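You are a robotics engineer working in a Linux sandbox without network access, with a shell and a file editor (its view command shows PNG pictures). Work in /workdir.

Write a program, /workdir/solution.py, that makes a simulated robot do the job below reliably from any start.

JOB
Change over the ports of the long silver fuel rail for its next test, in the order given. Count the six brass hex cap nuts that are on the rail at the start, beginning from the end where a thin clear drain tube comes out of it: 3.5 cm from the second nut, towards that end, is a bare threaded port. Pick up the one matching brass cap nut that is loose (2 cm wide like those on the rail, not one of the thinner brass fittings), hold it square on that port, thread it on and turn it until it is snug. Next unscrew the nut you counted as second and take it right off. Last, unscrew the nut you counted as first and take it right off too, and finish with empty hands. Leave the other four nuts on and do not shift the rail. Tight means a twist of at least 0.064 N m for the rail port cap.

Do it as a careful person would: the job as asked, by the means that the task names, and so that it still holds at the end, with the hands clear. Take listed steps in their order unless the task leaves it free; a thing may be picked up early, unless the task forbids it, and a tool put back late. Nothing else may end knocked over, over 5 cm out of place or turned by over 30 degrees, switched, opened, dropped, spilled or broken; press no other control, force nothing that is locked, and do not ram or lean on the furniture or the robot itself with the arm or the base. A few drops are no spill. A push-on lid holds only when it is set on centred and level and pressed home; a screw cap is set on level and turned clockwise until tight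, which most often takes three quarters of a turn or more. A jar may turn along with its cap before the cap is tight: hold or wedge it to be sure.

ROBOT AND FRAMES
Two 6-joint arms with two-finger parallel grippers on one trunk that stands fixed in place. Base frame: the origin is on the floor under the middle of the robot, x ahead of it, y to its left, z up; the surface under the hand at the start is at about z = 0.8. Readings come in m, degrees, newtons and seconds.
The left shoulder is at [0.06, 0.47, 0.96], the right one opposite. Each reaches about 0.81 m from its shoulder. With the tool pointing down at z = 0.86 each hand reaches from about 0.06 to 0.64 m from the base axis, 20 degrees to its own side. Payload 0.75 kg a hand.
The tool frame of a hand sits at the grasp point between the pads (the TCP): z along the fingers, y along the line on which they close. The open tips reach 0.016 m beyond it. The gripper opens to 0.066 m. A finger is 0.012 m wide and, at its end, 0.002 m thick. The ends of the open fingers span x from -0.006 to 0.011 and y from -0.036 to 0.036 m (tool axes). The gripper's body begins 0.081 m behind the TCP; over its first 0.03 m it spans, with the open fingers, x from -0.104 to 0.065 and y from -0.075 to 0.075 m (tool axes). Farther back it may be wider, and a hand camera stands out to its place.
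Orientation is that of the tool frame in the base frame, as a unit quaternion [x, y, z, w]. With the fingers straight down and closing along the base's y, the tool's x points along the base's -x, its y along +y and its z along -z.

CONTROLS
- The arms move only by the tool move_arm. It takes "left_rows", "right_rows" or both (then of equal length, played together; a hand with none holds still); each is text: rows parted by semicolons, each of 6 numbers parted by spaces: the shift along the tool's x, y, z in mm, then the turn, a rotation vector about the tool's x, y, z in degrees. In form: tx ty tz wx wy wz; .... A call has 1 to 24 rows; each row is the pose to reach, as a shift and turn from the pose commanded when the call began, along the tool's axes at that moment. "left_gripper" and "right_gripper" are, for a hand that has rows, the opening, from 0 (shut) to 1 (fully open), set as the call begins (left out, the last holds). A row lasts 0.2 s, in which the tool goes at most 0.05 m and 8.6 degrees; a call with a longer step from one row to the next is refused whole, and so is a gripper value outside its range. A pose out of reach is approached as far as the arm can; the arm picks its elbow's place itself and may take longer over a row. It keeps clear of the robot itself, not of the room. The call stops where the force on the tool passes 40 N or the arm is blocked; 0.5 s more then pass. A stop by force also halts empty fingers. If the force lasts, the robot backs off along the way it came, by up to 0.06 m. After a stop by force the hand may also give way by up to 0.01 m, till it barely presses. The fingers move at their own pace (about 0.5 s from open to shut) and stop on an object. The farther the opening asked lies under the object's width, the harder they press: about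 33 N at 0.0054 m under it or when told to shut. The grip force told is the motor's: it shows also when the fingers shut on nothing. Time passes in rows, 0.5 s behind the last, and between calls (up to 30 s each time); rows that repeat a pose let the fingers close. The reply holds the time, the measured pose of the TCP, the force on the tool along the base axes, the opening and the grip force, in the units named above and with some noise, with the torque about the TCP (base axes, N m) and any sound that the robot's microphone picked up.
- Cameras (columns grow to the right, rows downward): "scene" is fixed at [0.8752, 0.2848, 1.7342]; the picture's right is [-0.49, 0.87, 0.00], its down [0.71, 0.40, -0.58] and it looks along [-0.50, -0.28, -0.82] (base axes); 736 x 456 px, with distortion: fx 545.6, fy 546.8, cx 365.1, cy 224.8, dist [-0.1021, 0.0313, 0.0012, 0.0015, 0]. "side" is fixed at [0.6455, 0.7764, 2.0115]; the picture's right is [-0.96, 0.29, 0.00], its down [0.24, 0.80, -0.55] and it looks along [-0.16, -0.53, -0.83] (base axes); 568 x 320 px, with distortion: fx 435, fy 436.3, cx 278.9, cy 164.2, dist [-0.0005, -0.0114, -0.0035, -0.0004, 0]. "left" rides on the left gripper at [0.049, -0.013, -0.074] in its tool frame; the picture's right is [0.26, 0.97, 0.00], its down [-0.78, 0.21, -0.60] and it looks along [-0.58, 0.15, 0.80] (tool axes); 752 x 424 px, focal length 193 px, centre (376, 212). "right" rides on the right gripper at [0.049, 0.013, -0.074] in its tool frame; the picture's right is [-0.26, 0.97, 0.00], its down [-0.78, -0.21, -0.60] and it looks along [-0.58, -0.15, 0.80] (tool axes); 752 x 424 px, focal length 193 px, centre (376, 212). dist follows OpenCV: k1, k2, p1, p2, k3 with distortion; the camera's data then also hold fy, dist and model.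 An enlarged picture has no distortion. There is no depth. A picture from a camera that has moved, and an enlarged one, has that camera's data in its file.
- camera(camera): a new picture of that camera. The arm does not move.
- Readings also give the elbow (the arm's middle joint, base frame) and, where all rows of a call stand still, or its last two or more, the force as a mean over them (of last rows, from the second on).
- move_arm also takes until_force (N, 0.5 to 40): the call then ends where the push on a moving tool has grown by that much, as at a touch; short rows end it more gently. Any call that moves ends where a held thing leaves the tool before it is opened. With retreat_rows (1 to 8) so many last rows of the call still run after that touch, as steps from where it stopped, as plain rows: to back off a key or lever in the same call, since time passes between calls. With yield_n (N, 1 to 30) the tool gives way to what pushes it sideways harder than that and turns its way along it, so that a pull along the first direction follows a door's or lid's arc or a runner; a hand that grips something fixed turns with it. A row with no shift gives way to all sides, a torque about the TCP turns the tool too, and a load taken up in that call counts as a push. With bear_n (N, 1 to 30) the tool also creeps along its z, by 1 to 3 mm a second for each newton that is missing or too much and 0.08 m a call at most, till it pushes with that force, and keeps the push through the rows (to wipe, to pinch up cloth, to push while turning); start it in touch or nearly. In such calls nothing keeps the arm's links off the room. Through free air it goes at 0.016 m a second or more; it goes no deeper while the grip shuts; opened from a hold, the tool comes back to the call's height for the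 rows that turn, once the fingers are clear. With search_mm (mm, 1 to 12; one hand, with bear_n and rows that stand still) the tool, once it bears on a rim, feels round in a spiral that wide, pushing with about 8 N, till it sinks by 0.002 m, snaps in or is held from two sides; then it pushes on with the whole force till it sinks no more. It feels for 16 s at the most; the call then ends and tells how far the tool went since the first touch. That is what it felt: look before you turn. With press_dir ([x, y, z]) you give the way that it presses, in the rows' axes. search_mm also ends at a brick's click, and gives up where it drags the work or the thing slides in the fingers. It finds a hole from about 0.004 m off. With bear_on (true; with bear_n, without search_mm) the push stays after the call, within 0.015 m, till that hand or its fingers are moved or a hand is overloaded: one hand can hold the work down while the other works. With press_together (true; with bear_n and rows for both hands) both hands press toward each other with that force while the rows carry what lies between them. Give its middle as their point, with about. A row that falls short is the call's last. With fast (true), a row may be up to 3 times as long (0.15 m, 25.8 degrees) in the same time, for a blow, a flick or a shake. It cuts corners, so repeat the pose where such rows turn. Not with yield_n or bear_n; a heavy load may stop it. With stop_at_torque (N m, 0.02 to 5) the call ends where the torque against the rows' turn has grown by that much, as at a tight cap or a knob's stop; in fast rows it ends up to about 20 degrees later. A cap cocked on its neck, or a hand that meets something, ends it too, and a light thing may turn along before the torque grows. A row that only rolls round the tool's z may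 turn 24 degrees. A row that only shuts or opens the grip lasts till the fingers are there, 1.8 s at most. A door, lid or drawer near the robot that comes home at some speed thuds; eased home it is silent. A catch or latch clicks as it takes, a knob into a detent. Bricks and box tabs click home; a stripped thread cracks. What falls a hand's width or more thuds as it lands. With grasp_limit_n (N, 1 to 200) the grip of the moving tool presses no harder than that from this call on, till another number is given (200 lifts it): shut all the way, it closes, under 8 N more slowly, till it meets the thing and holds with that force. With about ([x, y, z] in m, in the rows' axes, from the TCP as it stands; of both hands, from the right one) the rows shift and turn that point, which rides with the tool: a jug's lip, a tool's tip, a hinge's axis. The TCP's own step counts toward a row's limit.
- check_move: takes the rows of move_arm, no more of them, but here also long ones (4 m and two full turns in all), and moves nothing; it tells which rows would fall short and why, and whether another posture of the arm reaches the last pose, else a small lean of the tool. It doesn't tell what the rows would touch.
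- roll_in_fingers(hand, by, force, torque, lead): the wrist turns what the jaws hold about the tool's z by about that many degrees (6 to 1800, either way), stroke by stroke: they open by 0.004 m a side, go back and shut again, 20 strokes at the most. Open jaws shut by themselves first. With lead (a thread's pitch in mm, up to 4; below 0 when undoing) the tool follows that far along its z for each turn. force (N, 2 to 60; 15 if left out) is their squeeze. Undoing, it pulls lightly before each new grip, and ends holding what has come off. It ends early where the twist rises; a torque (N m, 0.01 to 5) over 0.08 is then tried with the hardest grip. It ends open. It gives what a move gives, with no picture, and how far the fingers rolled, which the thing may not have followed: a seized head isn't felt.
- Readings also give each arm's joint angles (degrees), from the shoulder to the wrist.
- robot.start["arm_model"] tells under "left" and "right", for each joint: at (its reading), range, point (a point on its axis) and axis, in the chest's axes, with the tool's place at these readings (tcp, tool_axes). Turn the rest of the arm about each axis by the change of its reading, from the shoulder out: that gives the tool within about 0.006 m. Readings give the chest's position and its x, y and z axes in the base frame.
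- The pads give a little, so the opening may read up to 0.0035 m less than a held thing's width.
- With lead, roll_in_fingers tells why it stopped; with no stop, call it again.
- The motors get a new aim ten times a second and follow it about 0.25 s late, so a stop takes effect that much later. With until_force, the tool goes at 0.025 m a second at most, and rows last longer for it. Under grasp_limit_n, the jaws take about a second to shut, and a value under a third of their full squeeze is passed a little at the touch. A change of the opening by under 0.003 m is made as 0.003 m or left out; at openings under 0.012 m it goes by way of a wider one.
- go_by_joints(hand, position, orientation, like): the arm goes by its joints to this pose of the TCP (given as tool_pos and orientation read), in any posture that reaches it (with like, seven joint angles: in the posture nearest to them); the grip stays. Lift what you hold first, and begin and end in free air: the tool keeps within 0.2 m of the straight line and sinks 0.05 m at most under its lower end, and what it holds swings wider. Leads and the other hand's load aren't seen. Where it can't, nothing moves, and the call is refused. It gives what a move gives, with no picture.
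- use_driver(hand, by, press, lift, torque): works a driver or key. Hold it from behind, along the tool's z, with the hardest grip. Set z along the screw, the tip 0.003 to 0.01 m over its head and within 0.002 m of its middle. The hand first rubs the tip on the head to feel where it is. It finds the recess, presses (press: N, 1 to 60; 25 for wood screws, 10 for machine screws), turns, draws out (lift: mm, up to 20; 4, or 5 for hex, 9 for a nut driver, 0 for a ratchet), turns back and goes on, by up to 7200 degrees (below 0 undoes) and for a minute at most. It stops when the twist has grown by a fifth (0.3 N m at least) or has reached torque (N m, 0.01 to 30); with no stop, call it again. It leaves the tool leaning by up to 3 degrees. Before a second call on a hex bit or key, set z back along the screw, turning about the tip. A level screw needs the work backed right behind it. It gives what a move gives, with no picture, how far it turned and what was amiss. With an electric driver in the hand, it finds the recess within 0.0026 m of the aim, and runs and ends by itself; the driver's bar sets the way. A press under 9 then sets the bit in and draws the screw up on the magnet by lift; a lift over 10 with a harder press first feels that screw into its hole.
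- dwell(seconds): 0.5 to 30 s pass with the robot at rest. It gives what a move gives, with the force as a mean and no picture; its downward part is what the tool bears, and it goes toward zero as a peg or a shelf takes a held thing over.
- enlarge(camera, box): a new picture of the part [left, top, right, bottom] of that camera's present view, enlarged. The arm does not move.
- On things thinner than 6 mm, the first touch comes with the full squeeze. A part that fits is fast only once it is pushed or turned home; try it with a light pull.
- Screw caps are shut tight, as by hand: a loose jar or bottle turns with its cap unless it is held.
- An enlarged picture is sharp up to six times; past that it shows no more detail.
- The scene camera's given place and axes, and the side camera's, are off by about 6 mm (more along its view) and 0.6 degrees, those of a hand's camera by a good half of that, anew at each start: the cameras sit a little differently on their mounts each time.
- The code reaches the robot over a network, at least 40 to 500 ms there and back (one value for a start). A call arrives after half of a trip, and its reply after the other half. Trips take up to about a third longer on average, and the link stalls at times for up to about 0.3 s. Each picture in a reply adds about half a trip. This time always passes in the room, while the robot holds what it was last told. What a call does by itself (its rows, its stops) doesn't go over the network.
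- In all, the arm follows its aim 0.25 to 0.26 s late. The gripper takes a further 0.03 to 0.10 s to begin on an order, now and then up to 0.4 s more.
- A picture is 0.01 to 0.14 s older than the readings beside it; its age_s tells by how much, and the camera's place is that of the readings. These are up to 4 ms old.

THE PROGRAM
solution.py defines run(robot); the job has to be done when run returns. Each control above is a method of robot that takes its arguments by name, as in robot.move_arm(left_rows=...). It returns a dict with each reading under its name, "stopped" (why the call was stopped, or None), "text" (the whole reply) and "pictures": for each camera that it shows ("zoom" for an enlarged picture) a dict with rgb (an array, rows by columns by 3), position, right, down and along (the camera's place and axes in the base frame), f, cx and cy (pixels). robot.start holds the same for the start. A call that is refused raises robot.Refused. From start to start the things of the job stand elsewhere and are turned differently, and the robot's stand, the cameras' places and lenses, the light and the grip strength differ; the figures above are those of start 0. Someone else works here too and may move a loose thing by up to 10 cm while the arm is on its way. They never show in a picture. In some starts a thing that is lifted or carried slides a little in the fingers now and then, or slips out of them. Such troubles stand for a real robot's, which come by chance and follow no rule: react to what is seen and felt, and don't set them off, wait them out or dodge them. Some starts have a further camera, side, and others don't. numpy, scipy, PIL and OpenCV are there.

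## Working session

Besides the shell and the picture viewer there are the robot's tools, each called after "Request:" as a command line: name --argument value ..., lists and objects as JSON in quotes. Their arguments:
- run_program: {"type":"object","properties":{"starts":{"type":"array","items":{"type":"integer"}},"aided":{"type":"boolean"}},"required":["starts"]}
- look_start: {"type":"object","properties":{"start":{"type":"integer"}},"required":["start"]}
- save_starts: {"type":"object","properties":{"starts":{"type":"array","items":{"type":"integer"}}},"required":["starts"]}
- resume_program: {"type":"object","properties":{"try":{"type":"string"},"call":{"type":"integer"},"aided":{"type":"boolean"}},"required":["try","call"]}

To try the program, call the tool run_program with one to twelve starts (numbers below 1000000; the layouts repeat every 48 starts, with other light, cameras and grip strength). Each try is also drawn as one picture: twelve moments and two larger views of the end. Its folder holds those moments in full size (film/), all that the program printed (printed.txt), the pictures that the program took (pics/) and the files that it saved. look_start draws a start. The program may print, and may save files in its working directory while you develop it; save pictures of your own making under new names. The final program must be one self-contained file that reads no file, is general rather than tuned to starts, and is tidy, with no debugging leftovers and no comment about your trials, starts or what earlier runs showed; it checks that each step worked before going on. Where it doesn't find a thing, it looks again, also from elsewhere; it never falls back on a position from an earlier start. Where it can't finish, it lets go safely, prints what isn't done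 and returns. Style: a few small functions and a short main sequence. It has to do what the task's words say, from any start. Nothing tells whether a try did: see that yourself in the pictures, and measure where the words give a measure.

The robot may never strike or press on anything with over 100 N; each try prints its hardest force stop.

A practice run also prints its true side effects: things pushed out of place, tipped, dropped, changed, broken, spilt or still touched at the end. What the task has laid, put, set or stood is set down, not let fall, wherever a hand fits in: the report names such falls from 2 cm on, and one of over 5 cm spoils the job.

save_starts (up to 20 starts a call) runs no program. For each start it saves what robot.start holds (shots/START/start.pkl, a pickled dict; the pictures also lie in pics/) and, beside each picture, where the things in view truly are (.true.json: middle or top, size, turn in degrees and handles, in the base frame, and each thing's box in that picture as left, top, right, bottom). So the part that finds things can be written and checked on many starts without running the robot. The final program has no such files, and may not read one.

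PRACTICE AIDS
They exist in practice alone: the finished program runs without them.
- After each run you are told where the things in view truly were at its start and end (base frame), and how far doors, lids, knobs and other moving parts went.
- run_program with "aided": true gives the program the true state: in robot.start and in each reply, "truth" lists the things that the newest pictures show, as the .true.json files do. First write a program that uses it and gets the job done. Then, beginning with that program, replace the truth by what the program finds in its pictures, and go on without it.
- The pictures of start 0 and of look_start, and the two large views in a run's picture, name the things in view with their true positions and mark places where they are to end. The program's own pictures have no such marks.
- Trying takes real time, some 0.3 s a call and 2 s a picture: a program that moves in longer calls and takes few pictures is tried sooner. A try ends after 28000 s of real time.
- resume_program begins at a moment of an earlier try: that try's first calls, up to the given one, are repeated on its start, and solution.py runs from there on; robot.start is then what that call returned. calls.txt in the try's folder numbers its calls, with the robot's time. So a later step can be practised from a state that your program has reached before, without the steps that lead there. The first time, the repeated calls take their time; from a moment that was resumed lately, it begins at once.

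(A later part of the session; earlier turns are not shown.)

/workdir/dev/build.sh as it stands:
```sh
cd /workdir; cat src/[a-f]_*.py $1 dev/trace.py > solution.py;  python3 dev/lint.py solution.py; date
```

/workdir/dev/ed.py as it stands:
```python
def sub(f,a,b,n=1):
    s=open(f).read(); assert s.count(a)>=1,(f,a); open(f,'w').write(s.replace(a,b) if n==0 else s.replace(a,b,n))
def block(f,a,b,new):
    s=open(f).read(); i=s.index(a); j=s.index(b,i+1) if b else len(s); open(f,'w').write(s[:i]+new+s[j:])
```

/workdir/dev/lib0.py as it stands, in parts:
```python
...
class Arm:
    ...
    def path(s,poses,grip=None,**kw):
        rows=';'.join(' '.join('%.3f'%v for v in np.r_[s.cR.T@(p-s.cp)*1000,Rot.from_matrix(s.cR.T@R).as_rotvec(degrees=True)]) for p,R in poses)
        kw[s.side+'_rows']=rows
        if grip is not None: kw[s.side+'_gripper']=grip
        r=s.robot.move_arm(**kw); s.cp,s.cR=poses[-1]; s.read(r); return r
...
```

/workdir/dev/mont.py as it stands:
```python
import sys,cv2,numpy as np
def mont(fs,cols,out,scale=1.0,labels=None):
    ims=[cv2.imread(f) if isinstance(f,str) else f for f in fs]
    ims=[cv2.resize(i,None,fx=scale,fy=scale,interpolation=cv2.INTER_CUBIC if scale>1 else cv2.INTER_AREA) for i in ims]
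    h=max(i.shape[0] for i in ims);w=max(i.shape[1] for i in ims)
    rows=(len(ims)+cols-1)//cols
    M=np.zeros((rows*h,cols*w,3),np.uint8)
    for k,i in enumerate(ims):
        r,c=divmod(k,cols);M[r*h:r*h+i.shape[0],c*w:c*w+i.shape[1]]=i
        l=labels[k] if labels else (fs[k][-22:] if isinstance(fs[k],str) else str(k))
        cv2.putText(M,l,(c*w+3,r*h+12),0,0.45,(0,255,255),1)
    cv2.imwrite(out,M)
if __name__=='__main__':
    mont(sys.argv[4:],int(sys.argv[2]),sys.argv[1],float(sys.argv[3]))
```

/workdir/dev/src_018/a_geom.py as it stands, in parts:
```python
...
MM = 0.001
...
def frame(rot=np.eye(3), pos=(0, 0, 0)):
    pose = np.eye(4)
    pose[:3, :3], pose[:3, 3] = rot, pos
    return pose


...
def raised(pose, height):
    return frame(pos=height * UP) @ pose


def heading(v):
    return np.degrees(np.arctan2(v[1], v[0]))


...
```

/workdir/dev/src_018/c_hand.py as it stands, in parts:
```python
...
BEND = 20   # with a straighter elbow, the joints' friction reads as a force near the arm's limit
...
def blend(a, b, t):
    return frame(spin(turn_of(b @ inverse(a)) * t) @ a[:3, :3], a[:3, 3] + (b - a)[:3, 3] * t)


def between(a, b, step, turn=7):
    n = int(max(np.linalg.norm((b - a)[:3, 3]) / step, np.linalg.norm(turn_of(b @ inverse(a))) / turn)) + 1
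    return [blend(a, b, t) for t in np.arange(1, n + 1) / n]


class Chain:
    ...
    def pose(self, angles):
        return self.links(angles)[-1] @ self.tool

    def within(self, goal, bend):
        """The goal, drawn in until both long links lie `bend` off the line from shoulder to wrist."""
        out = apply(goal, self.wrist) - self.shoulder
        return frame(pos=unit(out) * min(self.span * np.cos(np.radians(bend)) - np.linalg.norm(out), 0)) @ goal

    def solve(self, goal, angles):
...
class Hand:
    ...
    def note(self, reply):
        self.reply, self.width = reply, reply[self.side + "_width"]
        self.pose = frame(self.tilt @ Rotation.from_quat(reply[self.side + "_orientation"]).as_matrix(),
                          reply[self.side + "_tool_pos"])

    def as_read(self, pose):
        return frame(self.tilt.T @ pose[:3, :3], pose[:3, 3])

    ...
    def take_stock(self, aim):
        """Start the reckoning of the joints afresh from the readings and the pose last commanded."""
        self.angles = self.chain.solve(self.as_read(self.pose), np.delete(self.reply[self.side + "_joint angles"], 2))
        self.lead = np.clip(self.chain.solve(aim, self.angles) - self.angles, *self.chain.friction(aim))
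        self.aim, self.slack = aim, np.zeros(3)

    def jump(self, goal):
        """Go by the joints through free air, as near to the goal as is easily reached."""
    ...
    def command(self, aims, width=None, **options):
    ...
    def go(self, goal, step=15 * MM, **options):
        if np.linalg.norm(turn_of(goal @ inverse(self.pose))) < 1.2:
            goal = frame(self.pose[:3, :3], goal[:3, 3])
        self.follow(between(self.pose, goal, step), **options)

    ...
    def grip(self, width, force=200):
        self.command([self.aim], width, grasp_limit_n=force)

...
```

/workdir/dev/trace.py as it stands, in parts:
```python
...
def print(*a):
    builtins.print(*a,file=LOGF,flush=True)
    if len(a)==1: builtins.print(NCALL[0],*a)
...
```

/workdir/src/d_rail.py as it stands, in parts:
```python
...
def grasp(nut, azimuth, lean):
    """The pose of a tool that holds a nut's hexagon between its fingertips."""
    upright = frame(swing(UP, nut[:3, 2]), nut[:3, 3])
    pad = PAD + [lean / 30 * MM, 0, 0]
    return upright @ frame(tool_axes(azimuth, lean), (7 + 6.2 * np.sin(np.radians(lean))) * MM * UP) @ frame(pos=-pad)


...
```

Request:
run_program --starts '[58,59,60,61,62,65,66,68,69,70,72,73]'

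```text
start 58: the program ran to its end; ended at 34 s after 39 calls; force stops 0; side effects: rail cap is still touched; picture: runs/019_start58/film.png
truly, at the start (base frame, m): fuel rail assembly middle [0.466, -0.085, 0.844], turned 2.0 degrees; rail port cap middle [0.3, -0.15, 0.811], turned -90.0 degrees; holder drain tube middle [0.49, -0.117, 0.845]; rail port cap middle [0.554, -0.199, 0.879], turned 2.0 degrees; rail port cap middle [0.556, -0.235, 0.879], turned 2.0 degrees; rail port cap middle [0.547, -0.051, 0.879], turned 2.0 degrees; rail port cap middle [0.538, 0.13, 0.879], turned 2.0 degrees; rail port cap middle [0.56, -0.312, 0.879], turned 2.0 degrees; rail port cap middle [0.561, -0.348, 0.879], turned 2.0 degrees; large centring ring middle [0.683, -0.132, 0.807], turned -90.0 degrees; drilled centring ring middle [0.689, -0.245, 0.807], turned -90.0 degrees
truly, at the end (base frame, m): fuel rail assembly middle [0.466, -0.085, 0.844], turned 2.0 degrees; rail port cap middle [0.298, -0.151, 0.984], turned -90.0 degrees; holder drain tube middle [0.49, -0.117, 0.845]; rail port cap middle [0.554, -0.199, 0.879], turned 2.0 degrees; rail port cap middle [0.561, -0.348, 0.879], turned 2.0 degrees; rail port cap middle [0.547, -0.051, 0.879], turned 2.0 degrees; rail port cap middle [0.556, -0.235, 0.879], turned 2.0 degrees; rail port cap middle [0.56, -0.312, 0.879], turned 2.0 degrees; socket latch button middle [0.6, -0.665, 0.883], slid to -0.0 (shut 0.0, open 0.004); rail port cap middle [0.538, 0.13, 0.879], turned 2.0 degrees; large centring ring middle [0.683, -0.132, 0.807], turned -90.0 degrees; small centring ring middle [0.684, -0.029, 0.807], turned -90.0 degrees; drilled centring ring middle [0.689, -0.245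, 0.807], turned -90.0 degrees
truly, parts that move: clip jaw lever turns from 0 (shut) to 26 (open) degrees: -0 at the start, -0 to -0 on the way, -0 at the end; clip jaw lever turns from 0 (shut) to 26 (open) degrees: -0 at the start, -0 to -0 on the way, -0 at the end; socket latch button slides from 0 (shut) to 4 (open) mm: -0 at the start, -0 to -0 on the way, -0 at the end
27 cap_port: it found no way there; nothing moved
29 cap_port: it found no way there; nothing moved
31 cap_port: it found no way there; nothing moved
33 cap_port: it found no way there; nothing moved
35 cap_port: it found no way there; nothing moved
35 Not done: cap the bare port tightly, take off the second nut, take off the first nut, empty the hands (it found no way there; nothing moved).
REAL 59 s

start 59: the program ran to its end; ended at 441 s after 302 calls; force stops 0; side effects: none; picture: runs/019_start59/film.png
truly, at the start (base frame, m): fuel rail assembly middle [0.479, 0.127, 0.844], turned 177.0 degrees; rail port cap middle [0.389, -0.082, 0.879], turned 177.0 degrees; rail drain tube middle [0.213, -0.176, 0.841]; rail port cap middle [0.401, 0.248, 0.879], turned 177.0 degrees; rail port cap middle [0.402, 0.284, 0.879], turned 177.0 degrees; rail port cap middle [0.396, 0.1, 0.879], turned 177.0 degrees; rail port cap middle [0.3, 0.05, 0.811], turned -90.0 degrees; rail port cap middle [0.405, 0.361, 0.879], turned 177.0 degrees; holder drain tube middle [0.458, 0.161, 0.845]; rail port cap middle [0.406, 0.397, 0.879], turned 177.0 degrees
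truly, at the end (base frame, m): fuel rail assembly middle [0.479, 0.127, 0.844], turned 177.0 degrees; rail port cap middle [0.406, 0.397, 0.879], turned 177.0 degrees; rail port cap middle [0.405, 0.361, 0.879], turned 177.0 degrees; rail port cap middle [0.402, 0.284, 0.879], turned 177.0 degrees; rail port cap middle [0.401, 0.248, 0.879], turned 177.0 degrees; socket latch button middle [0.6, -0.465, 0.883], slid to -0.0 (shut 0.0, open 0.004); test key middle [0.608, -0.589, 0.863], slid to -0.0 (shut 0.0, open 0.002); rail port cap middle [0.531, 0.306, 0.811], turned -111.0 degrees; rail drain tube middle [0.213, -0.176, 0.841]; ohm key middle [0.657, -0.618, 0.863], slid to -0.0 (shut 0.0, open 0.002); holder drain tube middle [0.458, 0.161, 0.845]; crocodile clip middle [0.635, 0.577, 0.804], turned -90.0 degrees; two-clip lead middle [0.655, 0.477, 0.802]; clip jaw lever middle [0.635, 0.59, 0.804], turned to -0.0 degrees (shut 0.0, open 26.0); rail port cap middle [0.451, -0.167, 0.811], turned -179.0 degrees; two-clip lead middle [0.661, 0.475, 0.803]
truly, parts that move: clip jaw lever turns from 0 (shut) to 26 (open) degrees: -0 at the start, -0 to -0 on the way, -0 at the end; clip jaw lever turns from 0 (shut) to 26 (open) degrees: -0 at the start, -0 to -0 on the way, -0 at the end; socket latch button slides from 0 (shut) to 4 (open) mm: -0 at the start, -0 to -0 on the way, -0 at the end; test key slides from 0 (shut) to 2 (open) mm: -0 at the start, -0 to -0 on the way, -0 at the end; power key slides from 0 (shut) to 2 (open) mm: -0 at the start, -0 to -0 on the way, -0 at the end; ohm key slides from 0 (shut) to 2 (open) mm: -0 at the start, -0 to -0 on the way, -0 at the end; clip jaw lever turns from 0 (shut) to 26 (open) degrees: -0 at the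 start, -0 to -0 on the way, -0 at the end
REAL 835 s

start 60: the program ran to its end; ended at 542 s after 376 calls; force stops 0; side effects: none; picture: runs/019_start60/film.png
truly, at the start (base frame, m): fuel rail assembly middle [0.514, 0.074, 0.844], turned 177.0 degrees; rail port cap middle [0.423, -0.134, 0.879], turned 177.0 degrees; rail port cap middle [0.43, 0.047, 0.879], turned 177.0 degrees; rail port cap middle [0.437, 0.196, 0.879], turned 177.0 degrees; rail port cap middle [0.438, 0.232, 0.879], turned 177.0 degrees; rail drain tube middle [0.246, -0.225, 0.838]; holder drain tube middle [0.493, 0.108, 0.845]; rail port cap middle [0.35, 0.0, 0.811], turned -90.0 degrees; rail port cap middle [0.441, 0.309, 0.879], turned 177.0 degrees; rail port cap middle [0.443, 0.345, 0.879], turned 177.0 degrees
truly, at the end (base frame, m): fuel rail assembly middle [0.514, 0.074, 0.844], turned 177.0 degrees; rail port cap middle [0.443, 0.345, 0.879], turned 177.0 degrees; rail port cap middle [0.441, 0.309, 0.879], turned 177.0 degrees; rail port cap middle [0.438, 0.232, 0.879], turned 177.0 degrees; rail port cap middle [0.437, 0.196, 0.879], turned 177.0 degrees; rail drain tube middle [0.246, -0.225, 0.837]; socket latch button middle [0.65, -0.515, 0.883], slid to -0.0 (shut 0.0, open 0.004); rail port cap middle [0.513, -0.204, 0.811], turned -148.0 degrees; test key middle [0.658, -0.639, 0.863], slid to -0.0 (shut 0.0, open 0.002); crocodile clip middle [0.685, 0.527, 0.804], turned -90.0 degrees; power key middle [0.658, -0.694, 0.863], slid to -0.0 (shut 0.0, open 0.002); clip jaw lever middle [0.685, 0.54, 0.804], turned to -0.0 degrees (shut 0.0, open 26.0); two-clip lead middle [0.705, 0.427, 0.802]; holder drain tube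 middle [0.493, 0.108, 0.845]; two-clip lead middle [0.711, 0.425, 0.803]; ohm key middle [0.707, -0.668, 0.863], slid to -0.0 (shut 0.0, open 0.002)
truly, parts that move: clip jaw lever turns from 0 (shut) to 26 (open) degrees: -0 at the start, -0 to -0 on the way, -0 at the end; clip jaw lever turns from 0 (shut) to 26 (open) degrees: -0 at the start, -0 to -0 on the way, -0 at the end; socket latch button slides from 0 (shut) to 4 (open) mm: -0 at the start, -0 to -0 on the way, -0 at the end; test key slides from 0 (shut) to 2 (open) mm: -0 at the start, -0 to -0 on the way, -0 at the end; clip jaw lever turns from 0 (shut) to 26 (open) degrees: -0 at the start, -0 to -0 on the way, -0 at the end; power key slides from 0 (shut) to 2 (open) mm: -0 at the start, -0 to -0 on the way, -0 at the end; ohm key slides from 0 (shut) to 2 (open) mm: -0 at the start, -0 to -0 on the way, -0 at the end
REAL 973 s

start 61: the program ran to its end; ended at 467 s after 326 calls; force stops 0; side effects: none; picture: runs/019_start61/film.png
truly, at the start (base frame, m): fuel rail assembly middle [0.568, 0.134, 0.844], turned 178.0 degrees; rail port cap middle [0.485, 0.106, 0.879], turned 178.0 degrees; rail port cap middle [0.489, 0.254, 0.879], turned 178.0 degrees; rail port cap middle [0.49, 0.291, 0.879], turned 178.0 degrees; rail port cap middle [0.48, -0.076, 0.879], turned 178.0 degrees; rail port cap middle [0.4, 0.0, 0.811], turned -90.0 degrees; rail drain tube middle [0.314, -0.176, 0.797]; holder drain tube middle [0.546, 0.167, 0.845]; rail port cap middle [0.492, 0.368, 0.879], turned 178.0 degrees; rail port cap middle [0.493, 0.404, 0.879], turned 178.0 degrees
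truly, at the end (base frame, m): fuel rail assembly middle [0.568, 0.134, 0.844], turned 178.0 degrees; rail port cap middle [0.493, 0.404, 0.879], turned 178.0 degrees; rail port cap middle [0.492, 0.368, 0.879], turned 178.0 degrees; rail port cap middle [0.49, 0.291, 0.879], turned 178.0 degrees; rail port cap middle [0.489, 0.254, 0.879], turned 178.0 degrees; socket latch button middle [0.7, -0.515, 0.883], slid to -0.0 (shut 0.0, open 0.004); rail drain tube middle [0.314, -0.176, 0.797]; rail port cap middle [0.601, 0.293, 0.811], turned 136.0 degrees; holder drain tube middle [0.546, 0.167, 0.845]; test key middle [0.708, -0.639, 0.863], slid to -0.0 (shut 0.0, open 0.002); rail port cap middle [0.569, -0.163, 0.811], turned -115.0 degrees
truly, parts that move: socket latch button slides from 0 (shut) to 4 (open) mm: -0 at the start, -0 to -0 on the way, -0 at the end; test key slides from 0 (shut) to 2 (open) mm: -0 at the start, -0 to -0 on the way, -0 at the end
REAL 619 s

start 62: the program ran to its end; ended at 662 s after 427 calls; force stops 0; side effects: none; picture: runs/019_start62/film.png
truly, at the start (base frame, m): fuel rail assembly middle [0.462, -0.011, 0.844], turned -3.0 degrees; rail port cap middle [0.3, -0.15, 0.811], turned -90.0 degrees; holder drain tube middle [0.483, -0.045, 0.845]; rail port cap middle [0.54, -0.132, 0.879], turned -3.0 degrees; rail port cap middle [0.539, -0.168, 0.879], turned -3.0 degrees; rail port cap middle [0.536, -0.245, 0.879], turned -3.0 degrees; rail port cap middle [0.535, -0.281, 0.879], turned -3.0 degrees; rail port cap middle [0.545, 0.016, 0.879], turned -3.0 degrees; rail port cap middle [0.552, 0.198, 0.879], turned -3.0 degrees; large centring ring middle [0.683, -0.132,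 0.807], turned -90.0 degrees; small centring ring middle [0.684, -0.029, 0.807], turned -90.0 degrees; drilled centring ring middle [0.689, -0.245, 0.807], turned -90.0 degrees
truly, at the end (base frame, m): fuel rail assembly middle [0.462, -0.011, 0.844], turned -3.0 degrees; rail port cap middle [0.535, -0.281, 0.879], turned -3.0 degrees; rail port cap middle [0.437, 0.254, 0.811], turned 30.0 degrees; rail port cap middle [0.536, -0.245, 0.879], turned -3.0 degrees; socket latch button middle [0.6, -0.665, 0.883], slid to -0.0 (shut 0.0, open 0.004); clip jaw lever middle [0.635, 0.39, 0.804], turned to -0.0 degrees (shut 0.0, open 26.0); crocodile clip middle [0.635, 0.377, 0.804], turned -90.0 degrees; rail port cap middle [0.367, 0.149, 0.811], turned 4.0 degrees; rail port cap middle [0.539, -0.168, 0.879], turned -3.0 degrees; clip jaw lever middle [0.67, 0.396, 0.804], turned to -0.0 degrees (shut 0.0, open 26.0); crocodile clip middle [0.676, 0.387, 0.804], turned -90.0 degrees; rail port cap middle [0.54, -0.132, 0.879], turned -3.0 degrees; A15 big round plug middle [0.694, 0.364, 0.809], turned 5.0 degrees; wiring loom middle [0.7, 0.606, 0.818], turned -90.0 degrees; two-clip lead middle [0.654, 0.277, 0.802]; two-clip lead middle [0.661, 0.275, 0.803]
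truly, parts that move: clip jaw lever turns from 0 (shut) to 26 (open) degrees: -0 at the start, -0 to -0 on the way, -0 at the end; clip jaw lever turns from 0 (shut) to 26 (open) degrees: -0 at the start, -0 to -0 on the way, -0 at the end; socket latch button slides from 0 (shut) to 4 (open) mm: -0 at the start, -0 to -0 on the way, -0 at the end; test key slides from 0 (shut) to 2 (open) mm: -0 at the start, -0 to -0 on the way, -0 at the end; clip jaw lever turns from 0 (shut) to 26 (open) degrees: -0 at the start, -0 to -0 on the way, -0 at the end
REAL 794 s

start 65: the program ran to its end; ended at 588 s after 445 calls; force stops 0; side effects: none; picture: runs/019_start65/film.png
truly, at the start (base frame, m): fuel rail assembly middle [0.513, -0.033, 0.844], turned 0.0 degrees; rail port cap middle [0.35, -0.1, 0.811], turned -90.0 degrees; rail port cap middle [0.593, 0.18, 0.879], turned 0.0 degrees; rail port cap middle [0.595, -0.002, 0.879], turned 0.0 degrees; holder drain tube middle [0.536, -0.066, 0.845]; rail port cap middle [0.597, -0.151, 0.879], turned 0.0 degrees; rail port cap middle [0.597, -0.187, 0.879], turned 0.0 degrees; rail port cap middle [0.598, -0.264, 0.879], turned 0.0 degrees; rail port cap middle [0.598, -0.3, 0.879], turned 0.0 degrees; two-clip lead housing middle [0.701, 0.216, 0.808], turned -179.0 degrees
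truly, at the end (base frame, m): fuel rail assembly middle [0.513, -0.033, 0.844], turned 0.0 degrees; rail port cap middle [0.598, -0.3, 0.879], turned 0.0 degrees; rail port cap middle [0.598, -0.264, 0.879], turned 0.0 degrees; socket latch button middle [0.65, -0.615, 0.883], slid to -0.0 (shut 0.0, open 0.004); rail port cap middle [0.458, 0.173, 0.811], turned -40.0 degrees; rail port cap middle [0.385, 0.153, 0.811], turned 1.0 degrees; clip jaw lever middle [0.685, 0.44, 0.804], turned to -0.0 degrees (shut 0.0, open 26.0); rail port cap middle [0.597, -0.187, 0.879], turned 0.0 degrees; crocodile clip middle [0.685, 0.427, 0.804], turned -90.0 degrees; rail port cap middle [0.597, -0.151, 0.879], turned 0.0 degrees; clip jaw lever middle [0.72, 0.446, 0.804], turned to -0.0 degrees (shut 0.0, open 26.0); crocodile clip middle [0.726, 0.437, 0.804], turned -90.0 degrees; test key middle [0.658, -0.739, 0.863], slid to -0.0 (shut 0.0, open 0.002); two-clip lead middle [0.705, 0.327, 0.802]
truly, parts that move: clip jaw lever turns from 0 (shut) to 26 (open) degrees: -0 at the start, -0 to -0 on the way, -0 at the end; clip jaw lever turns from 0 (shut) to 26 (open) degrees: -0 at the start, -0 to -0 on the way, -0 at the end; socket latch button slides from 0 (shut) to 4 (open) mm: -0 at the start, -0 to -0 on the way, -0 at the end; test key slides from 0 (shut) to 2 (open) mm: -0 at the start, -0 to -0 on the way, -0 at the end; clip jaw lever turns from 0 (shut) to 26 (open) degrees: -0 at the start, -0 to -0 on the way, -0 at the end
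REAL 763 s

start 66: the program ran to its end; ended at 596 s after 429 calls; force stops 0; side effects: none; picture: runs/019_start66/film.png
truly, at the start (base frame, m): fuel rail assembly middle [0.564, 0.065, 0.844], turned -178.0 degrees; rail port cap middle [0.491, -0.15, 0.879], turned -178.0 degrees; rail port cap middle [0.476, 0.18, 0.879], turned -178.0 degrees; rail port cap middle [0.475, 0.216, 0.879], turned -178.0 degrees; rail port cap middle [0.4, -0.05, 0.811], turned -90.0 degrees; rail port cap middle [0.483, 0.031, 0.879], turned -178.0 degrees; rail port cap middle [0.471, 0.293, 0.879], turned -178.0 degrees; rail drain tube middle [0.329, -0.263, 0.806]; rail port cap middle [0.47, 0.329, 0.879], turned -178.0 degrees; holder drain tube middle [0.54, 0.097, 0.845]
truly, at the end (base frame, m): fuel rail assembly middle [0.564, 0.065, 0.844], turned -178.0 degrees; rail port cap middle [0.47, 0.329, 0.879], turned -178.0 degrees; rail port cap middle [0.471, 0.293, 0.879], turned -178.0 degrees; rail drain tube middle [0.329, -0.263, 0.806]; rail port cap middle [0.475, 0.216, 0.879], turned -178.0 degrees; rail port cap middle [0.476, 0.18, 0.879], turned -178.0 degrees; socket latch button middle [0.7, -0.565, 0.883], slid to -0.0 (shut 0.0, open 0.004); rail port cap middle [0.568, -0.237, 0.811], turned -154.0 degrees
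truly, parts that move: clip jaw lever turns from 0 (shut) to 26 (open) degrees: -0 at the start, -0 to -0 on the way, -0 at the end; socket latch button slides from 0 (shut) to 4 (open) mm: -0 at the start, -0 to -0 on the way, -0 at the end
REAL 800 s

start 68: the program ran to its end; ended at 472 s after 341 calls; force stops 0; side effects: none; picture: runs/019_start68/film.png
truly, at the start (base frame, m): fuel rail assembly middle [0.503, 0.125, 0.844], turned 180.0 degrees; rail port cap middle [0.422, -0.087, 0.879], turned 180.0 degrees; rail port cap middle [0.421, 0.094, 0.879], turned 180.0 degrees; rail port cap middle [0.42, 0.243, 0.879], turned 180.0 degrees; rail port cap middle [0.42, 0.279, 0.879], turned 180.0 degrees; rail drain tube middle [0.25, -0.189, 0.837]; rail port cap middle [0.35, -0.05, 0.811], turned -90.0 degrees; holder drain tube middle [0.48, 0.158, 0.845]; rail port cap middle [0.419, 0.356, 0.879], turned 180.0 degrees; rail port cap middle [0.419, 0.392, 0.879], turned 180.0 degrees
truly, at the end (base frame, m): fuel rail assembly middle [0.503, 0.125, 0.844], turned 180.0 degrees; rail port cap middle [0.419, 0.392, 0.879], turned 180.0 degrees; rail port cap middle [0.419, 0.356, 0.879], turned 180.0 degrees; rail port cap middle [0.42, 0.279, 0.879], turned 180.0 degrees; rail port cap middle [0.42, 0.243, 0.879], turned 180.0 degrees; socket latch button middle [0.65, -0.565, 0.883], slid to -0.0 (shut 0.0, open 0.004); rail port cap middle [0.547, 0.289, 0.811], turned -72.0 degrees; rail drain tube middle [0.25, -0.189, 0.837]; holder drain tube middle [0.48, 0.158, 0.845]; rail port cap middle [0.516, -0.174, 0.811], turned -151.0 degrees; crocodile clip middle [0.685, 0.477, 0.804], turned -90.0 degrees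; clip jaw lever middle [0.685, 0.49, 0.804], turned to -0.0 degrees (shut 0.0, open 26.0); test key middle [0.658, -0.689, 0.863], slid to -0.0 (shut 0.0, open 0.002); two-clip lead middle [0.705, 0.377, 0.802]; clip jaw lever middle [0.72, 0.496, 0.804], turned to -0.0 degrees (shut 0.0, open 26.0); two-clip lead middle [0.711, 0.375, 0.803]
truly, parts that move: clip jaw lever turns from 0 (shut) to 26 (open) degrees: -0 at the start, -0 to -0 on the way, -0 at the end; clip jaw lever turns from 0 (shut) to 26 (open) degrees: -0 at the start, -0 to -0 on the way, -0 at the end; socket latch button slides from 0 (shut) to 4 (open) mm: -0 at the start, -0 to -0 on the way, -0 at the end; test key slides from 0 (shut) to 2 (open) mm: -0 at the start, -0 to -0 on the way, -0 at the end; power key slides from 0 (shut) to 2 (open) mm: -0 at the start, -0 to -0 on the way, -0 at the end; clip jaw lever turns from 0 (shut) to 26 (open) degrees: -0 at the start, -0 to -0 on the way, -0 at the end
REAL 879 s

start 69: the program ran to its end; ended at 665 s after 422 calls; force stops 0; side effects: none; picture: runs/019_start69/film.png
truly, at the start (base frame, m): fuel rail assembly middle [0.571, 0.052, 0.844], turned 177.0 degrees; rail port cap middle [0.479, -0.156, 0.879], turned 177.0 degrees; rail drain tube middle [0.312, -0.253, 0.796]; rail port cap middle [0.487, 0.026, 0.879], turned 177.0 degrees; rail port cap middle [0.494, 0.174, 0.879], turned 177.0 degrees; rail port cap middle [0.4, 0.0, 0.811], turned -90.0 degrees; rail port cap middle [0.496, 0.21, 0.879], turned 177.0 degrees; rail port cap middle [0.5, 0.287, 0.879], turned 177.0 degrees; holder drain tube middle [0.55, 0.086, 0.845]; rail port cap middle [0.501, 0.323, 0.879], turned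 177.0 degrees
truly, at the end (base frame, m): fuel rail assembly middle [0.571, 0.052, 0.844], turned 177.0 degrees; rail port cap middle [0.501, 0.323, 0.879], turned 177.0 degrees; rail port cap middle [0.5, 0.287, 0.879], turned 177.0 degrees; rail drain tube middle [0.312, -0.253, 0.796]; rail port cap middle [0.496, 0.21, 0.879], turned 177.0 degrees; rail port cap middle [0.494, 0.174, 0.879], turned 177.0 degrees; socket latch button middle [0.7, -0.515, 0.883], slid to -0.0 (shut 0.0, open 0.004); rail port cap middle [0.575, -0.244, 0.811], turned -155.0 degrees; rail port cap middle [0.619, 0.2, 0.811], turned -170.0 degrees
truly, parts that move: socket latch button slides from 0 (shut) to 4 (open) mm: -0 at the start, -0 to -0 on the way, -0 at the end
REAL 831 s

start 70: the program ran to its end; ended at 556 s after 387 calls; force stops 0; side effects: none; picture: runs/019_start70/film.png
truly, at the start (base frame, m): fuel rail assembly middle [0.526, 0.084, 0.844], turned 180.0 degrees; rail port cap middle [0.443, 0.201, 0.879], turned 180.0 degrees; rail port cap middle [0.442, 0.238, 0.879], turned 180.0 degrees; rail port cap middle [0.446, -0.129, 0.879], turned 180.0 degrees; rail drain tube middle [0.275, -0.237, 0.833]; rail port cap middle [0.444, 0.053, 0.879], turned 180.0 degrees; rail port cap middle [0.441, 0.315, 0.879], turned 180.0 degrees; rail port cap middle [0.441, 0.351, 0.879], turned 180.0 degrees; rail port cap middle [0.35, 0.0, 0.811], turned -90.0 degrees; holder drain tube middle [0.503, 0.117, 0.845]
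truly, at the end (base frame, m): fuel rail assembly middle [0.526, 0.084, 0.844], turned 180.0 degrees; rail port cap middle [0.441, 0.351, 0.879], turned 180.0 degrees; rail port cap middle [0.441, 0.315, 0.879], turned 180.0 degrees; rail port cap middle [0.442, 0.238, 0.879], turned 180.0 degrees; rail drain tube middle [0.275, -0.237, 0.833]; rail port cap middle [0.443, 0.201, 0.879], turned 180.0 degrees; socket latch button middle [0.65, -0.515, 0.883], slid to -0.0 (shut 0.0, open 0.004); rail port cap middle [0.553, -0.201, 0.811], turned -148.0 degrees; crocodile clip middle [0.685, 0.527, 0.804], turned -90.0 degrees; clip jaw lever middle [0.685, 0.54, 0.804], turned to -0.0 degrees (shut 0.0, open 26.0); holder drain tube middle [0.503, 0.117, 0.845]; two-clip lead middle [0.705, 0.427, 0.802]; two-clip lead middle [0.711, 0.425, 0.803]; clip jaw lever middle [0.72, 0.546, 0.804], turned to -0.0 degrees (shut 0.0, open 26.0)
truly, parts that move: clip jaw lever turns from 0 (shut) to 26 (open) degrees: -0 at the start, -0 to -0 on the way, -0 at the end; clip jaw lever turns from 0 (shut) to 26 (open) degrees: -0 at the start, -0 to -0 on the way, -0 at the end; socket latch button slides from 0 (shut) to 4 (open) mm: -0 at the start, -0 to -0 on the way, -0 at the end; power key slides from 0 (shut) to 2 (open) mm: -0 at the start, -0 to -0 on the way, -0 at the end; clip jaw lever turns from 0 (shut) to 26 (open) degrees: -0 at the start, -0 to -0 on the way, -0 at the end
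REAL 989 s

start 72: the program ran to its end; ended at 463 s after 344 calls; force stops 0; side effects: none; picture: runs/019_start72/film.png
truly, at the start (base frame, m): fuel rail assembly middle [0.515, 0.059, 0.844], turned -178.0 degrees; rail port cap middle [0.441, -0.156, 0.879], turned -178.0 degrees; rail port cap middle [0.428, 0.174, 0.879], turned -178.0 degrees; rail port cap middle [0.427, 0.21, 0.879], turned -178.0 degrees; rail port cap middle [0.424, 0.287, 0.879], turned -178.0 degrees; rail port cap middle [0.434, 0.026, 0.879], turned -178.0 degrees; rail port cap middle [0.423, 0.323, 0.879], turned -178.0 degrees; rail drain tube middle [0.272, -0.259, 0.834]; rail port cap middle [0.35, 0.0, 0.811], turned -90.0 degrees; holder drain tube middle [0.491, 0.091, 0.845]
truly, at the end (base frame, m): fuel rail assembly middle [0.515, 0.059, 0.844], turned -178.0 degrees; rail port cap middle [0.423, 0.323, 0.879], turned -178.0 degrees; rail port cap middle [0.424, 0.287, 0.879], turned -178.0 degrees; rail drain tube middle [0.272, -0.259, 0.834]; rail port cap middle [0.427, 0.21, 0.879], turned -178.0 degrees; socket latch button middle [0.65, -0.515, 0.883], slid to -0.0 (shut 0.0, open 0.004); rail port cap middle [0.428, 0.174, 0.879], turned -178.0 degrees; rail port cap middle [0.549, -0.197, 0.811], turned -150.0 degrees; crocodile clip middle [0.685, 0.527, 0.804], turned -90.0 degrees; clip jaw lever middle [0.685, 0.54, 0.804], turned to -0.0 degrees (shut 0.0, open 26.0); two-clip lead middle [0.705, 0.427, 0.802]; two-clip lead middle [0.711, 0.425, 0.803]; clip jaw lever middle [0.72, 0.546, 0.804], turned to -0.0 degrees (shut 0.0, open 26.0); holder drain tube middle [0.491, 0.091, 0.845]
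truly, parts that move: clip jaw lever turns from 0 (shut) to 26 (open) degrees: -0 at the start, -0 to -0 on the way, -0 at the end; clip jaw lever turns from 0 (shut) to 26 (open) degrees: -0 at the start, -0 to -0 on the way, -0 at the end; socket latch button slides from 0 (shut) to 4 (open) mm: -0 at the start, -0 to -0 on the way, -0 at the end; test key slides from 0 (shut) to 2 (open) mm: -0 at the start, -0 to -0 on the way, -0 at the end; power key slides from 0 (shut) to 2 (open) mm: -0 at the start, -0 to -0 on the way, -0 at the end; ohm key slides from 0 (shut) to 2 (open) mm: -0 at the start, -0 to -0 on the way, -0 at the end; clip jaw lever turns from 0 (shut) to 26 (open) degrees: -0 at the start, -0 to -0 on the way, -0 at the end
REAL 917 s

start 73: the program ran to its end; ended at 530 s after 368 calls; force stops 0; side effects: none; picture: runs/019_start73/film.png
truly, at the start (base frame, m): fuel rail assembly middle [0.57, 0.096, 0.844], turned -179.0 degrees; rail port cap middle [0.495, -0.118, 0.879], turned -179.0 degrees; rail drain tube middle [0.331, -0.229, 0.807]; rail port cap middle [0.4, 0.0, 0.811], turned -90.0 degrees; rail port cap middle [0.489, 0.063, 0.879], turned -179.0 degrees; rail port cap middle [0.484, 0.212, 0.879], turned -179.0 degrees; rail port cap middle [0.482, 0.248, 0.879], turned -179.0 degrees; rail port cap middle [0.48, 0.325, 0.879], turned -179.0 degrees; holder drain tube middle [0.546, 0.128, 0.845]; rail port cap middle [0.479, 0.361, 0.879], turned -179.0 degrees
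truly, at the end (base frame, m): fuel rail assembly middle [0.57, 0.096, 0.844], turned -179.0 degrees; rail port cap middle [0.479, 0.361, 0.879], turned -179.0 degrees; rail port cap middle [0.48, 0.325, 0.879], turned -179.0 degrees; rail port cap middle [0.482, 0.248, 0.879], turned -179.0 degrees; rail port cap middle [0.484, 0.211, 0.879], turned -179.0 degrees; rail drain tube middle [0.331, -0.229, 0.807]; socket latch button middle [0.7, -0.515, 0.883], slid to -0.0 (shut 0.0, open 0.004); rail port cap middle [0.623, 0.305, 0.811], turned -106.0 degrees; rail port cap middle [0.589, -0.206, 0.811], turned -158.0 degrees; test key middle [0.708, -0.639, 0.863], slid to -0.0 (shut 0.0, open 0.002); holder drain tube middle [0.546, 0.128, 0.845]
truly, parts that move: socket latch button slides from 0 (shut) to 4 (open) mm: -0 at the start, -0 to -0 on the way, -0 at the end; test key slides from 0 (shut) to 2 (open) mm: -0 at the start, -0 to -0 on the way, -0 at the end
REAL 706 s
```

```bash
cd /workdir; python3 dev/summ.py 019 | grep -v "set_down.*q<0.00 *$" | cut -c1-200; grep -v "fit " runs/019_start58/log.txt | sed -n 3,45p | cut -c1-150
```

```text
== 019_start58
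  pick_up  @11  20s F24 strain3.4 q>0.74 q<0.00   cap_port: it found no way there; nothing moved
  set_down @   0s F0 strain0.0 q>0.00 q<0.00   cap_port: it found no way there; nothing moved
  set_down @   0s F0 strain0.0 q>0.00 q<0.00   cap_port: it found no way there; nothing moved
  set_down @   0s F0 strain0.0 q>0.00 q<0.00   cap_port: it found no way there; nothing moved
  set_down @   0s F0 strain0.0 q>0.00 q<0.00   cap_port: it found no way there; nothing moved Not done: cap the bare port tightly, take off the second nut, take off the first nut, empty the hands (it 
== 019_start59
  pick_up  @10  25s F24 strain2.6 q>0.66 q<0.35  
  ease_on  @36  14s F25 strain1.5 q>0.55 q<0.00 iters 8 
  tighten  @53 115s F27 strain3.8 q>0.70 q<0.00 l0:132 strokes 7 TURN -720 19.9 2.0 Tz 0.23 w 18.0 
  take_off @133 110s F25 strain2.9 q>0.64 q<0.00 l0:132 strokes 7 TURN 830 0.5 Tz -0.02 w 16.0 
  take_off @216 117s F30 strain3.4 q>0.60 q<0.00 r0:132 strokes 7 TURN 837 0.2 Tz -0.02 w 16.0 
== 019_start60
  pick_up  @10  28s F28 strain4.3 q>0.73 q<0.33  
  ease_on  @36  52s F31 strain6.1 q>0.75 q<0.00 iters 25 
  tighten  @87 150s F30 strain3.1 q>0.71 q<0.00 l20:108 strokes 12 TURN -735 23.8 1.9 Tz 0.11 w 18.3 
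  take_off @198 123s F29 strain4.4 q>0.63 q<0.00 l10:126 strokes 7 TURN 833 -0.9 Tz 0.0 w 16.0 
  take_off @284 128s F27 strain5.8 q>0.66 q<0.00 r0:132 strokes 7 TURN 834 0.2 Tz -0.02 w 16.0 
== 019_start61
  pick_up  @10  25s F23 strain3.0 q>0.69 q<0.31  
  ease_on  @34  17s F8 strain1.9 q>0.67 q<0.00 iters 8 
  tighten  @51 123s F27 strain3.9 q>0.72 q<0.00 l20:126 strokes 7 TURN -734 8.5 0.8 Tz 0.21 w 17.2 
  take_off @138 115s F28 strain2.9 q>0.66 q<0.00 l10:132 strokes 6 TURN 722 -0.5 Tz 0.01 w 16.0 
  take_off @226 131s F31 strain5.8 q>0.62 q<0.00 r20:132 strokes 7 TURN 830 0.1 Tz -0.13 w 16.4 
== 019_start62
  pick_up  @14  32s F31 strain2.9 q>0.75 q<0.31  
  ease_on  @38  16s F9 strain1.5 q>0.71 q<0.00 iters 7 
  tighten  @53 215s F30 strain3.8 q>0.74 q<0.00 l35:66 strokes 13 TURN -738 13.3 1.8 Tz 0.28 w 18.0 
  take_off @200 178s F27 strain5.6 q>0.60 q<0.00 r50:69 strokes 13 TURN 775 1.0 Tz -0.23 w 16.2 
  take_off @333 140s F30 strain5.0 q>0.74 q<0.00 l20:132 strokes 7 TURN 819 -1.7 Tz -0.07 w 16.2 
== 019_start65
  pick_up  @11  31s F22 strain2.9 q>0.73 q<0.21  
  ease_on  @39  11s F23 strain2.5 q>0.68 q<0.00 iters 6 
  tighten  @52 165s F39 strain4.4 q>0.65 q<0.00 l50:66 strokes 13 TURN -733 22.6 1.7 Tz 0.06 w 18.0 
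  take_off @182 173s F31 strain5.0 q>0.61 q<0.00 r55:54 strokes 13 TURN 762 -3.4 Tz -0.27 w 16.0 
  take_off @326 142s F32 strain2.7 q>0.71 q<0.00 l20:78 strokes 12 TURN 728 0.1 Tz -0.05 w 16.0 
== 019_start66
  pick_up  @10  30s F28 strain3.2 q>0.73 q<0.28  
  ease_on  @36  35s F28 strain3.6 q>0.74 q<0.00 iters 16 
  tighten  @69 178s F32 strain5.0 q>0.75 q<0.00 r30:84 strokes 13 TURN -736 10.0 1.0 Tz 0.25 w 17.3 
  take_off @207 164s F34 strain3.8 q>0.75 q<0.00 l20:72 strokes 13 TURN 743 -0.2 Tz -0.04 w 16.3 
  take_off @339 125s F30 strain4.5 q>0.60 q<0.00 r0:132 strokes 7 TURN 819 0.3 Tz 0.0 w 16.1 
== 019_start68
  pick_up  @10  25s F30 strain3.9 q>0.65 q<0.28  
  ease_on  @36  36s F27 strain4.8 q>0.63 q<0.00 iters 19 
  tighten  @75 121s F34 strain3.1 q>0.65 q<0.00 l0:132 strokes 7 TURN -735 8.8 0.7 Tz 0.3 w 17.0 
  take_off @162 115s F35 strain5.2 q>0.64 q<0.00 l0:132 strokes 7 TURN 835 0.4 Tz 0.05 w 16.0 
  take_off @249 118s F28 strain2.8 q>0.54 q<0.00 r0:132 strokes 7 TURN 830 -0.1 Tz -0.02 w 16.0 
== 019_start69
  pick_up  @10  34s F30 strain3.6 q>0.74 q<0.31  
  ease_on  @36  20s F28 strain4.0 q>0.79 q<0.00 iters 8 
  tighten  @53 207s F35 strain3.3 q>0.76 q<0.00 r30:78 strokes 13 TURN -736 8.1 1.2 Tz 0.38 w 17.4 
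  take_off @192 199s F34 strain4.4 q>0.76 q<0.00 l25:78 strokes 13 TURN 752 -0.1 Tz -0.13 w 16.2 
  take_off @335 134s F28 strain2.1 q>0.64 q<0.00 r0:132 strokes 7 TURN 829 -0.9 Tz -0.03 w 16.0 
== 019_start70
  pick_up  @10  33s F34 strain6.8 q>0.65 q<0.24  
  ease_on  @40  14s F33 strain2.1 q>0.67 q<0.00 iters 7 
  tighten  @55 161s F35 strain3.3 q>0.72 q<0.00 l20:96 strokes 13 TURN -750 17.8 2.1 Tz 0.3 w 18.4 
  take_off @173 149s F36 strain5.9 q>0.70 q<0.00 l20:132 strokes 7 TURN 835 0.3 Tz -0.15 w 16.3 
  take_off @288 135s F30 strain3.1 q>0.52 q<0.00 r0:132 strokes 7 TURN 832 -0.1 Tz 0.01 w 16.0 
== 019_start72
  pick_up  @10  29s F35 strain4.2 q>0.68 q<0.37  
  ease_on  @42  25s F31 strain2.3 q>0.68 q<0.00 iters 14 
  tighten  @71 114s F34 strain3.1 q>0.69 q<0.00 r35:126 strokes 7 TURN -734 8.4 0.7 Tz 0.41 w 17.2 
  take_off @155 123s F29 strain3.5 q>0.66 q<0.00 l25:132 strokes 7 TURN 831 -0.7 Tz -0.18 w 16.2 
  take_off @253 115s F25 strain2.8 q>0.63 q<0.00 r0:132 strokes 7 TURN 825 -0.1 Tz 0.04 w 15.8 
== 019_start73
  pick_up  @10  32s F27 strain2.1 q>0.71 q<0.29  
  ease_on  @40  30s F28 strain3.2 q>0.76 q<0.00 iters 14 
  tighten  @69 157s F33 strain3.7 q>0.76 q<0.00 l25:78 strokes 13 TURN -744 15.7 1.6 Tz 0.35 w 18.0 
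  take_off @186 125s F35 strain2.5 q>0.73 q<0.00 l30:126 strokes 7 TURN 829 0.1 Tz -0.11 w 16.0 
  take_off @278 123s F29 strain2.4 q>0.67 q<0.00 r10:132 strokes 7 TURN 820 -0.4 Tz -0.01 w 16.0 
>> place_cap []
>> stances [146.7]
<< STANCE [('left', 50, array([-79., -13.])), ('left', 45, array([-70., -22.]))]
>> find_cap []
>> pick_up [-47.378, 45.0]
  11 l t11 [ 350.8  470.  1042.1] az 0 strain [ 1.1 -0.3  0.6] F [2.6, 0.0, -2.9] Tz -0.04 w 25.1 0.1  
  12 l t15 [190.6 -48.  992.3] az -47 strain [161.3 517.7  50.4] F [-0.3, 17.2, -3.3] Tz -0.26 w 25.1 0.1  
>> spot []
  15 l t19 [ 291.5 -156.4  911.1] az -47 strain [ 0.3  0.5 -0.9] F [-6.5, 22.9, -0.4] Tz -0.2 w 25.1 0.1  
  17 l t22 [ 297.5 -154.1  856.9] az -47 strain [-0.9  1.5 -2.9] F [0.9, -4.8, 5.1] Tz 0.26 w 25.1 0.0  
>> line_up [-48.543, 45.0, 0.024]
  19 l t23 [ 294.3 -153.4  852.5] az -49 strain [-0.8  0.9 -1.4] F [-0.7, -4.6, 5.3] Tz 0.22 w 25.1 0.1  
  21 l t25 [ 294.  -153.2  829.9] az -49 strain [ 0.   0.1 -1.6] F [-3.7, 13.5, 5.5] Tz 0.29 w 25.1 0.0  
>> line_up [-48.439, 45.0, 0.0]
  23 l t27 [ 294.9 -154.3  830.3] az -48 strain [-0.9  1.2 -2. ] F [-2.3, 9.6, 5.4] Tz 0.03 w 16.0 25.0  
  24 l t29 [ 295.  -152.7  856.3] az -48 strain [-1.  -0.4  2. ] F [1.3, -3.9, -8.5] Tz -0.24 w 16.0 25.0  
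  26 l t31 [ 296.7 -151.8 1000.3] az -48 strain [-2.7 -1.3  1.7] F [0.8, 0.5, -8.5] Tz -0.11 w 16.0 25.0  
cap_port: it found no way there; nothing moved
>> set_down []
cap_port: it found no way there; nothing moved
>> set_down []
cap_port: it found no way there; nothing moved
>> set_down []
cap_port: it found no way there; nothing moved
>> set_down []
cap_port: it found no way there; nothing moved
Not done: cap the bare port tightly, take off the second nut, take off the first nut, empty the hands (it found no way there; nothing moved).
>> set_down []
```

```bash
cd /workdir && cat > /tmp/e.py <<'EOF'
import sys; sys.path.insert(0,'dev')
from ed import *
f='src/c_hand.py'
block(f,'    def jump(self, goal):','    def command(','''    def jump(self, goal):
        """Go by the joints through free air, as near to the goal as is easily reached."""
        goal = self.chain.within(self.as_read(goal), BEND)
        like = self.chain.solve(goal, np.array([heading(goal[:3, 3] - self.chain.shoulder), 30, 60, 0, 60, 0]))
        try:
            self.note(self.robot.go_by_joints(hand=self.side, position=goal[:3, 3].tolist(),
                                              orientation=Rotation.from_matrix(goal[:3, :3]).as_quat().tolist(),
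                                              like=np.insert(like, 2, 0).tolist()))
            self.aim = goal
        except self.robot.Refused:
            aims = [self.aim]
            for angles in np.linspace(self.angles + self.lead, like, 9)[1:]:
                aims += between(aims[-1], self.chain.pose(angles), 30 * MM)
            self.command(aims[1:])
        self.take_stock(self.aim)

''')
EOF
python3 /tmp/e.py; sh dev/build.sh; ls runs/019_start58/film | tail -4; python3 dev/mont.py dev/m.png 2 0.9 $(ls runs/019_start58/film/*.png | tail -3 | head -2); for d in runs/019*; do echo $d $(grep -A5 "^>> set_down" $d/log.txt | grep "fit Nut" | sed 's/.* d \(\[[^]]*\]\).*tool \(\[[^]]*\]\).*/\1 \2/'); done
```

```text
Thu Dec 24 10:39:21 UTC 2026
08_32s.png
09_33s.png
10_34s.png
11_34s.png
runs/019_start58
runs/019_start59 [ 0. 0. -0.] [ 2.6 -0.1 20.1] [0. 0. 0.1] [ 2.2 0.1 19.3]
runs/019_start60 [ 0.2 -0.2 -0.5] [ 3.3 0.2 20.5] [ 0.1 -0. -0.1] [ 1.8 0. 19.4]
runs/019_start61 [ 0.2 0. -0.5] [ 2.8 0.1 22.6] [ 0.1 0.1 -0.1] [ 6.2 -0.1 21.3]
runs/019_start62 [-0.1 -0. -0.4] [12.8 -0. 20.3] [ 0.1 -0.1 -0.1] [ 5.2 0.1 21. ]
runs/019_start65 [-0.5 -0.6 -1.1] [13.8 -0.3 20.7] [ 0. -0. -0.1] [ 5.4 0.1 22.4]
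runs/019_start66 [ 0.1 0. -0.1] [ 6.5 0.1 21.3] [ 0.1 -0. -0. ] [ 1.6 0.1 22.5]
runs/019_start68 [-0.2 -0.1 -2.4] [ 2.5 -0. 21.7] [-0.2 -0.2 -1.7] [ 1.1 -0. 21.2]
runs/019_start69 [ 0.1 -0. -0.4] [ 7.7 0.1 21.4] [-0.7 -0.3 -3. ] [ 1.2 0.1 21.9]
runs/019_start70 [ 0.1 -0.1 -0.2] [ 8. 0.2 23.5] [ 0.1 -0. -0. ] [ 2.1 0.1 21.5]
runs/019_start72 [ 0.3 -0.2 -0.3] [ 7.4 0.1 21.6] [ 0.1 -0. -0.1] [ 2.4 0.1 19.8]
runs/019_start73 [ 0.2 0.1 -1.9] [ 8.7 0.1 22.6] [-0.1 0.1 -2.5] [ 3.9 0.2 22.9]
```

View /workdir/dev/m.png

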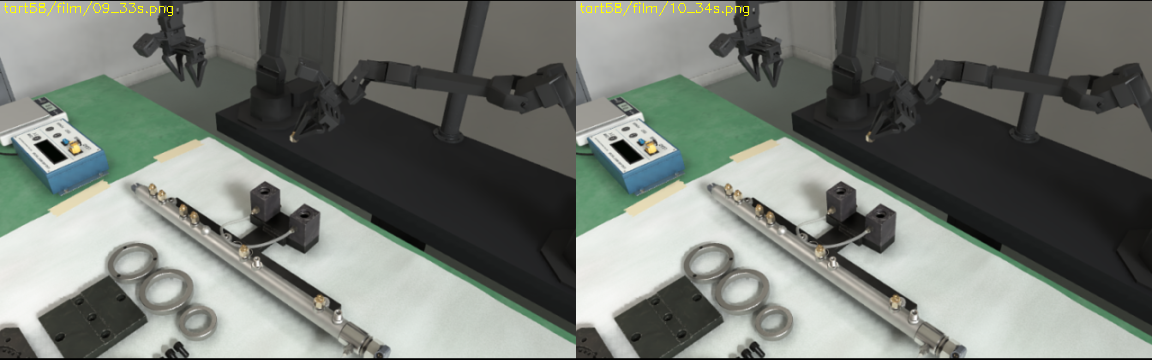

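```bash
cd /workdir && cat > dev/e20.py <<'EOF'

# ==== injected faults: overview only from the hands, cap not where it was seen, relay, then a drop
_find_cap=find_cap;_way_in=way_in;_overviews=overviews;_hover=hover
STATE=dict(moved=0,relay=0,drop=0,over=0)
def overviews(hands):
    STATE['over']+=1
    for c,v in _overviews(hands):
        if STATE['over']<=2 and c in('scene','side'): continue
        print('OVERVIEW '+c)
        yield c,v
def find_cap(hands,rail):
    cap=_find_cap(hands,rail)
    print('CAP %s rail %s %.1f'%(cap[:3,3]*1000,rail.pose[:3,3]*1000,heading(rail.pose[:3,0])))
    if not STATE['moved']:
        STATE['moved']=1;return frame(pos=[0,0.085,0])@cap
    return cap
def way_in(hand,rail,nut,lean):
    STATE.setdefault('first',hand)
    if not STATE['relay'] and hand is STATE['first']: return None
    return _way_in(hand,rail,nut,lean)
_set_down=set_down
def set_down(*a):
    STATE['relay']=1;r=_set_down(*a);print('SET DOWN %s'%(r[:3,3]*1000));return r
_st=stances
def stances(hands,rail,along):
    r=_st(hands,rail,along);return [s for s in r if s[0] is r[0][0]]
def hover(hand,nut,azimuth,lean):
    if hand.held is not None and not STATE['drop']:
        STATE['drop']=1
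        goal=raised(grasp(nut,azimuth,lean),0.1)
        hand.go(raised(hand.pose,0.12))
        hand.go(blend(hand.pose,goal,0.3),25*MM,width=0.02);print('DROP')
        hand.grip(0,30)
    return _hover(hand,nut,azimuth,lean)
def tighten(*a): print('PLACED')
def take_off(*a): pass
EOF
sh dev/build.sh dev/e20.py
```

```text
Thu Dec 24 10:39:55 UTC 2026
```

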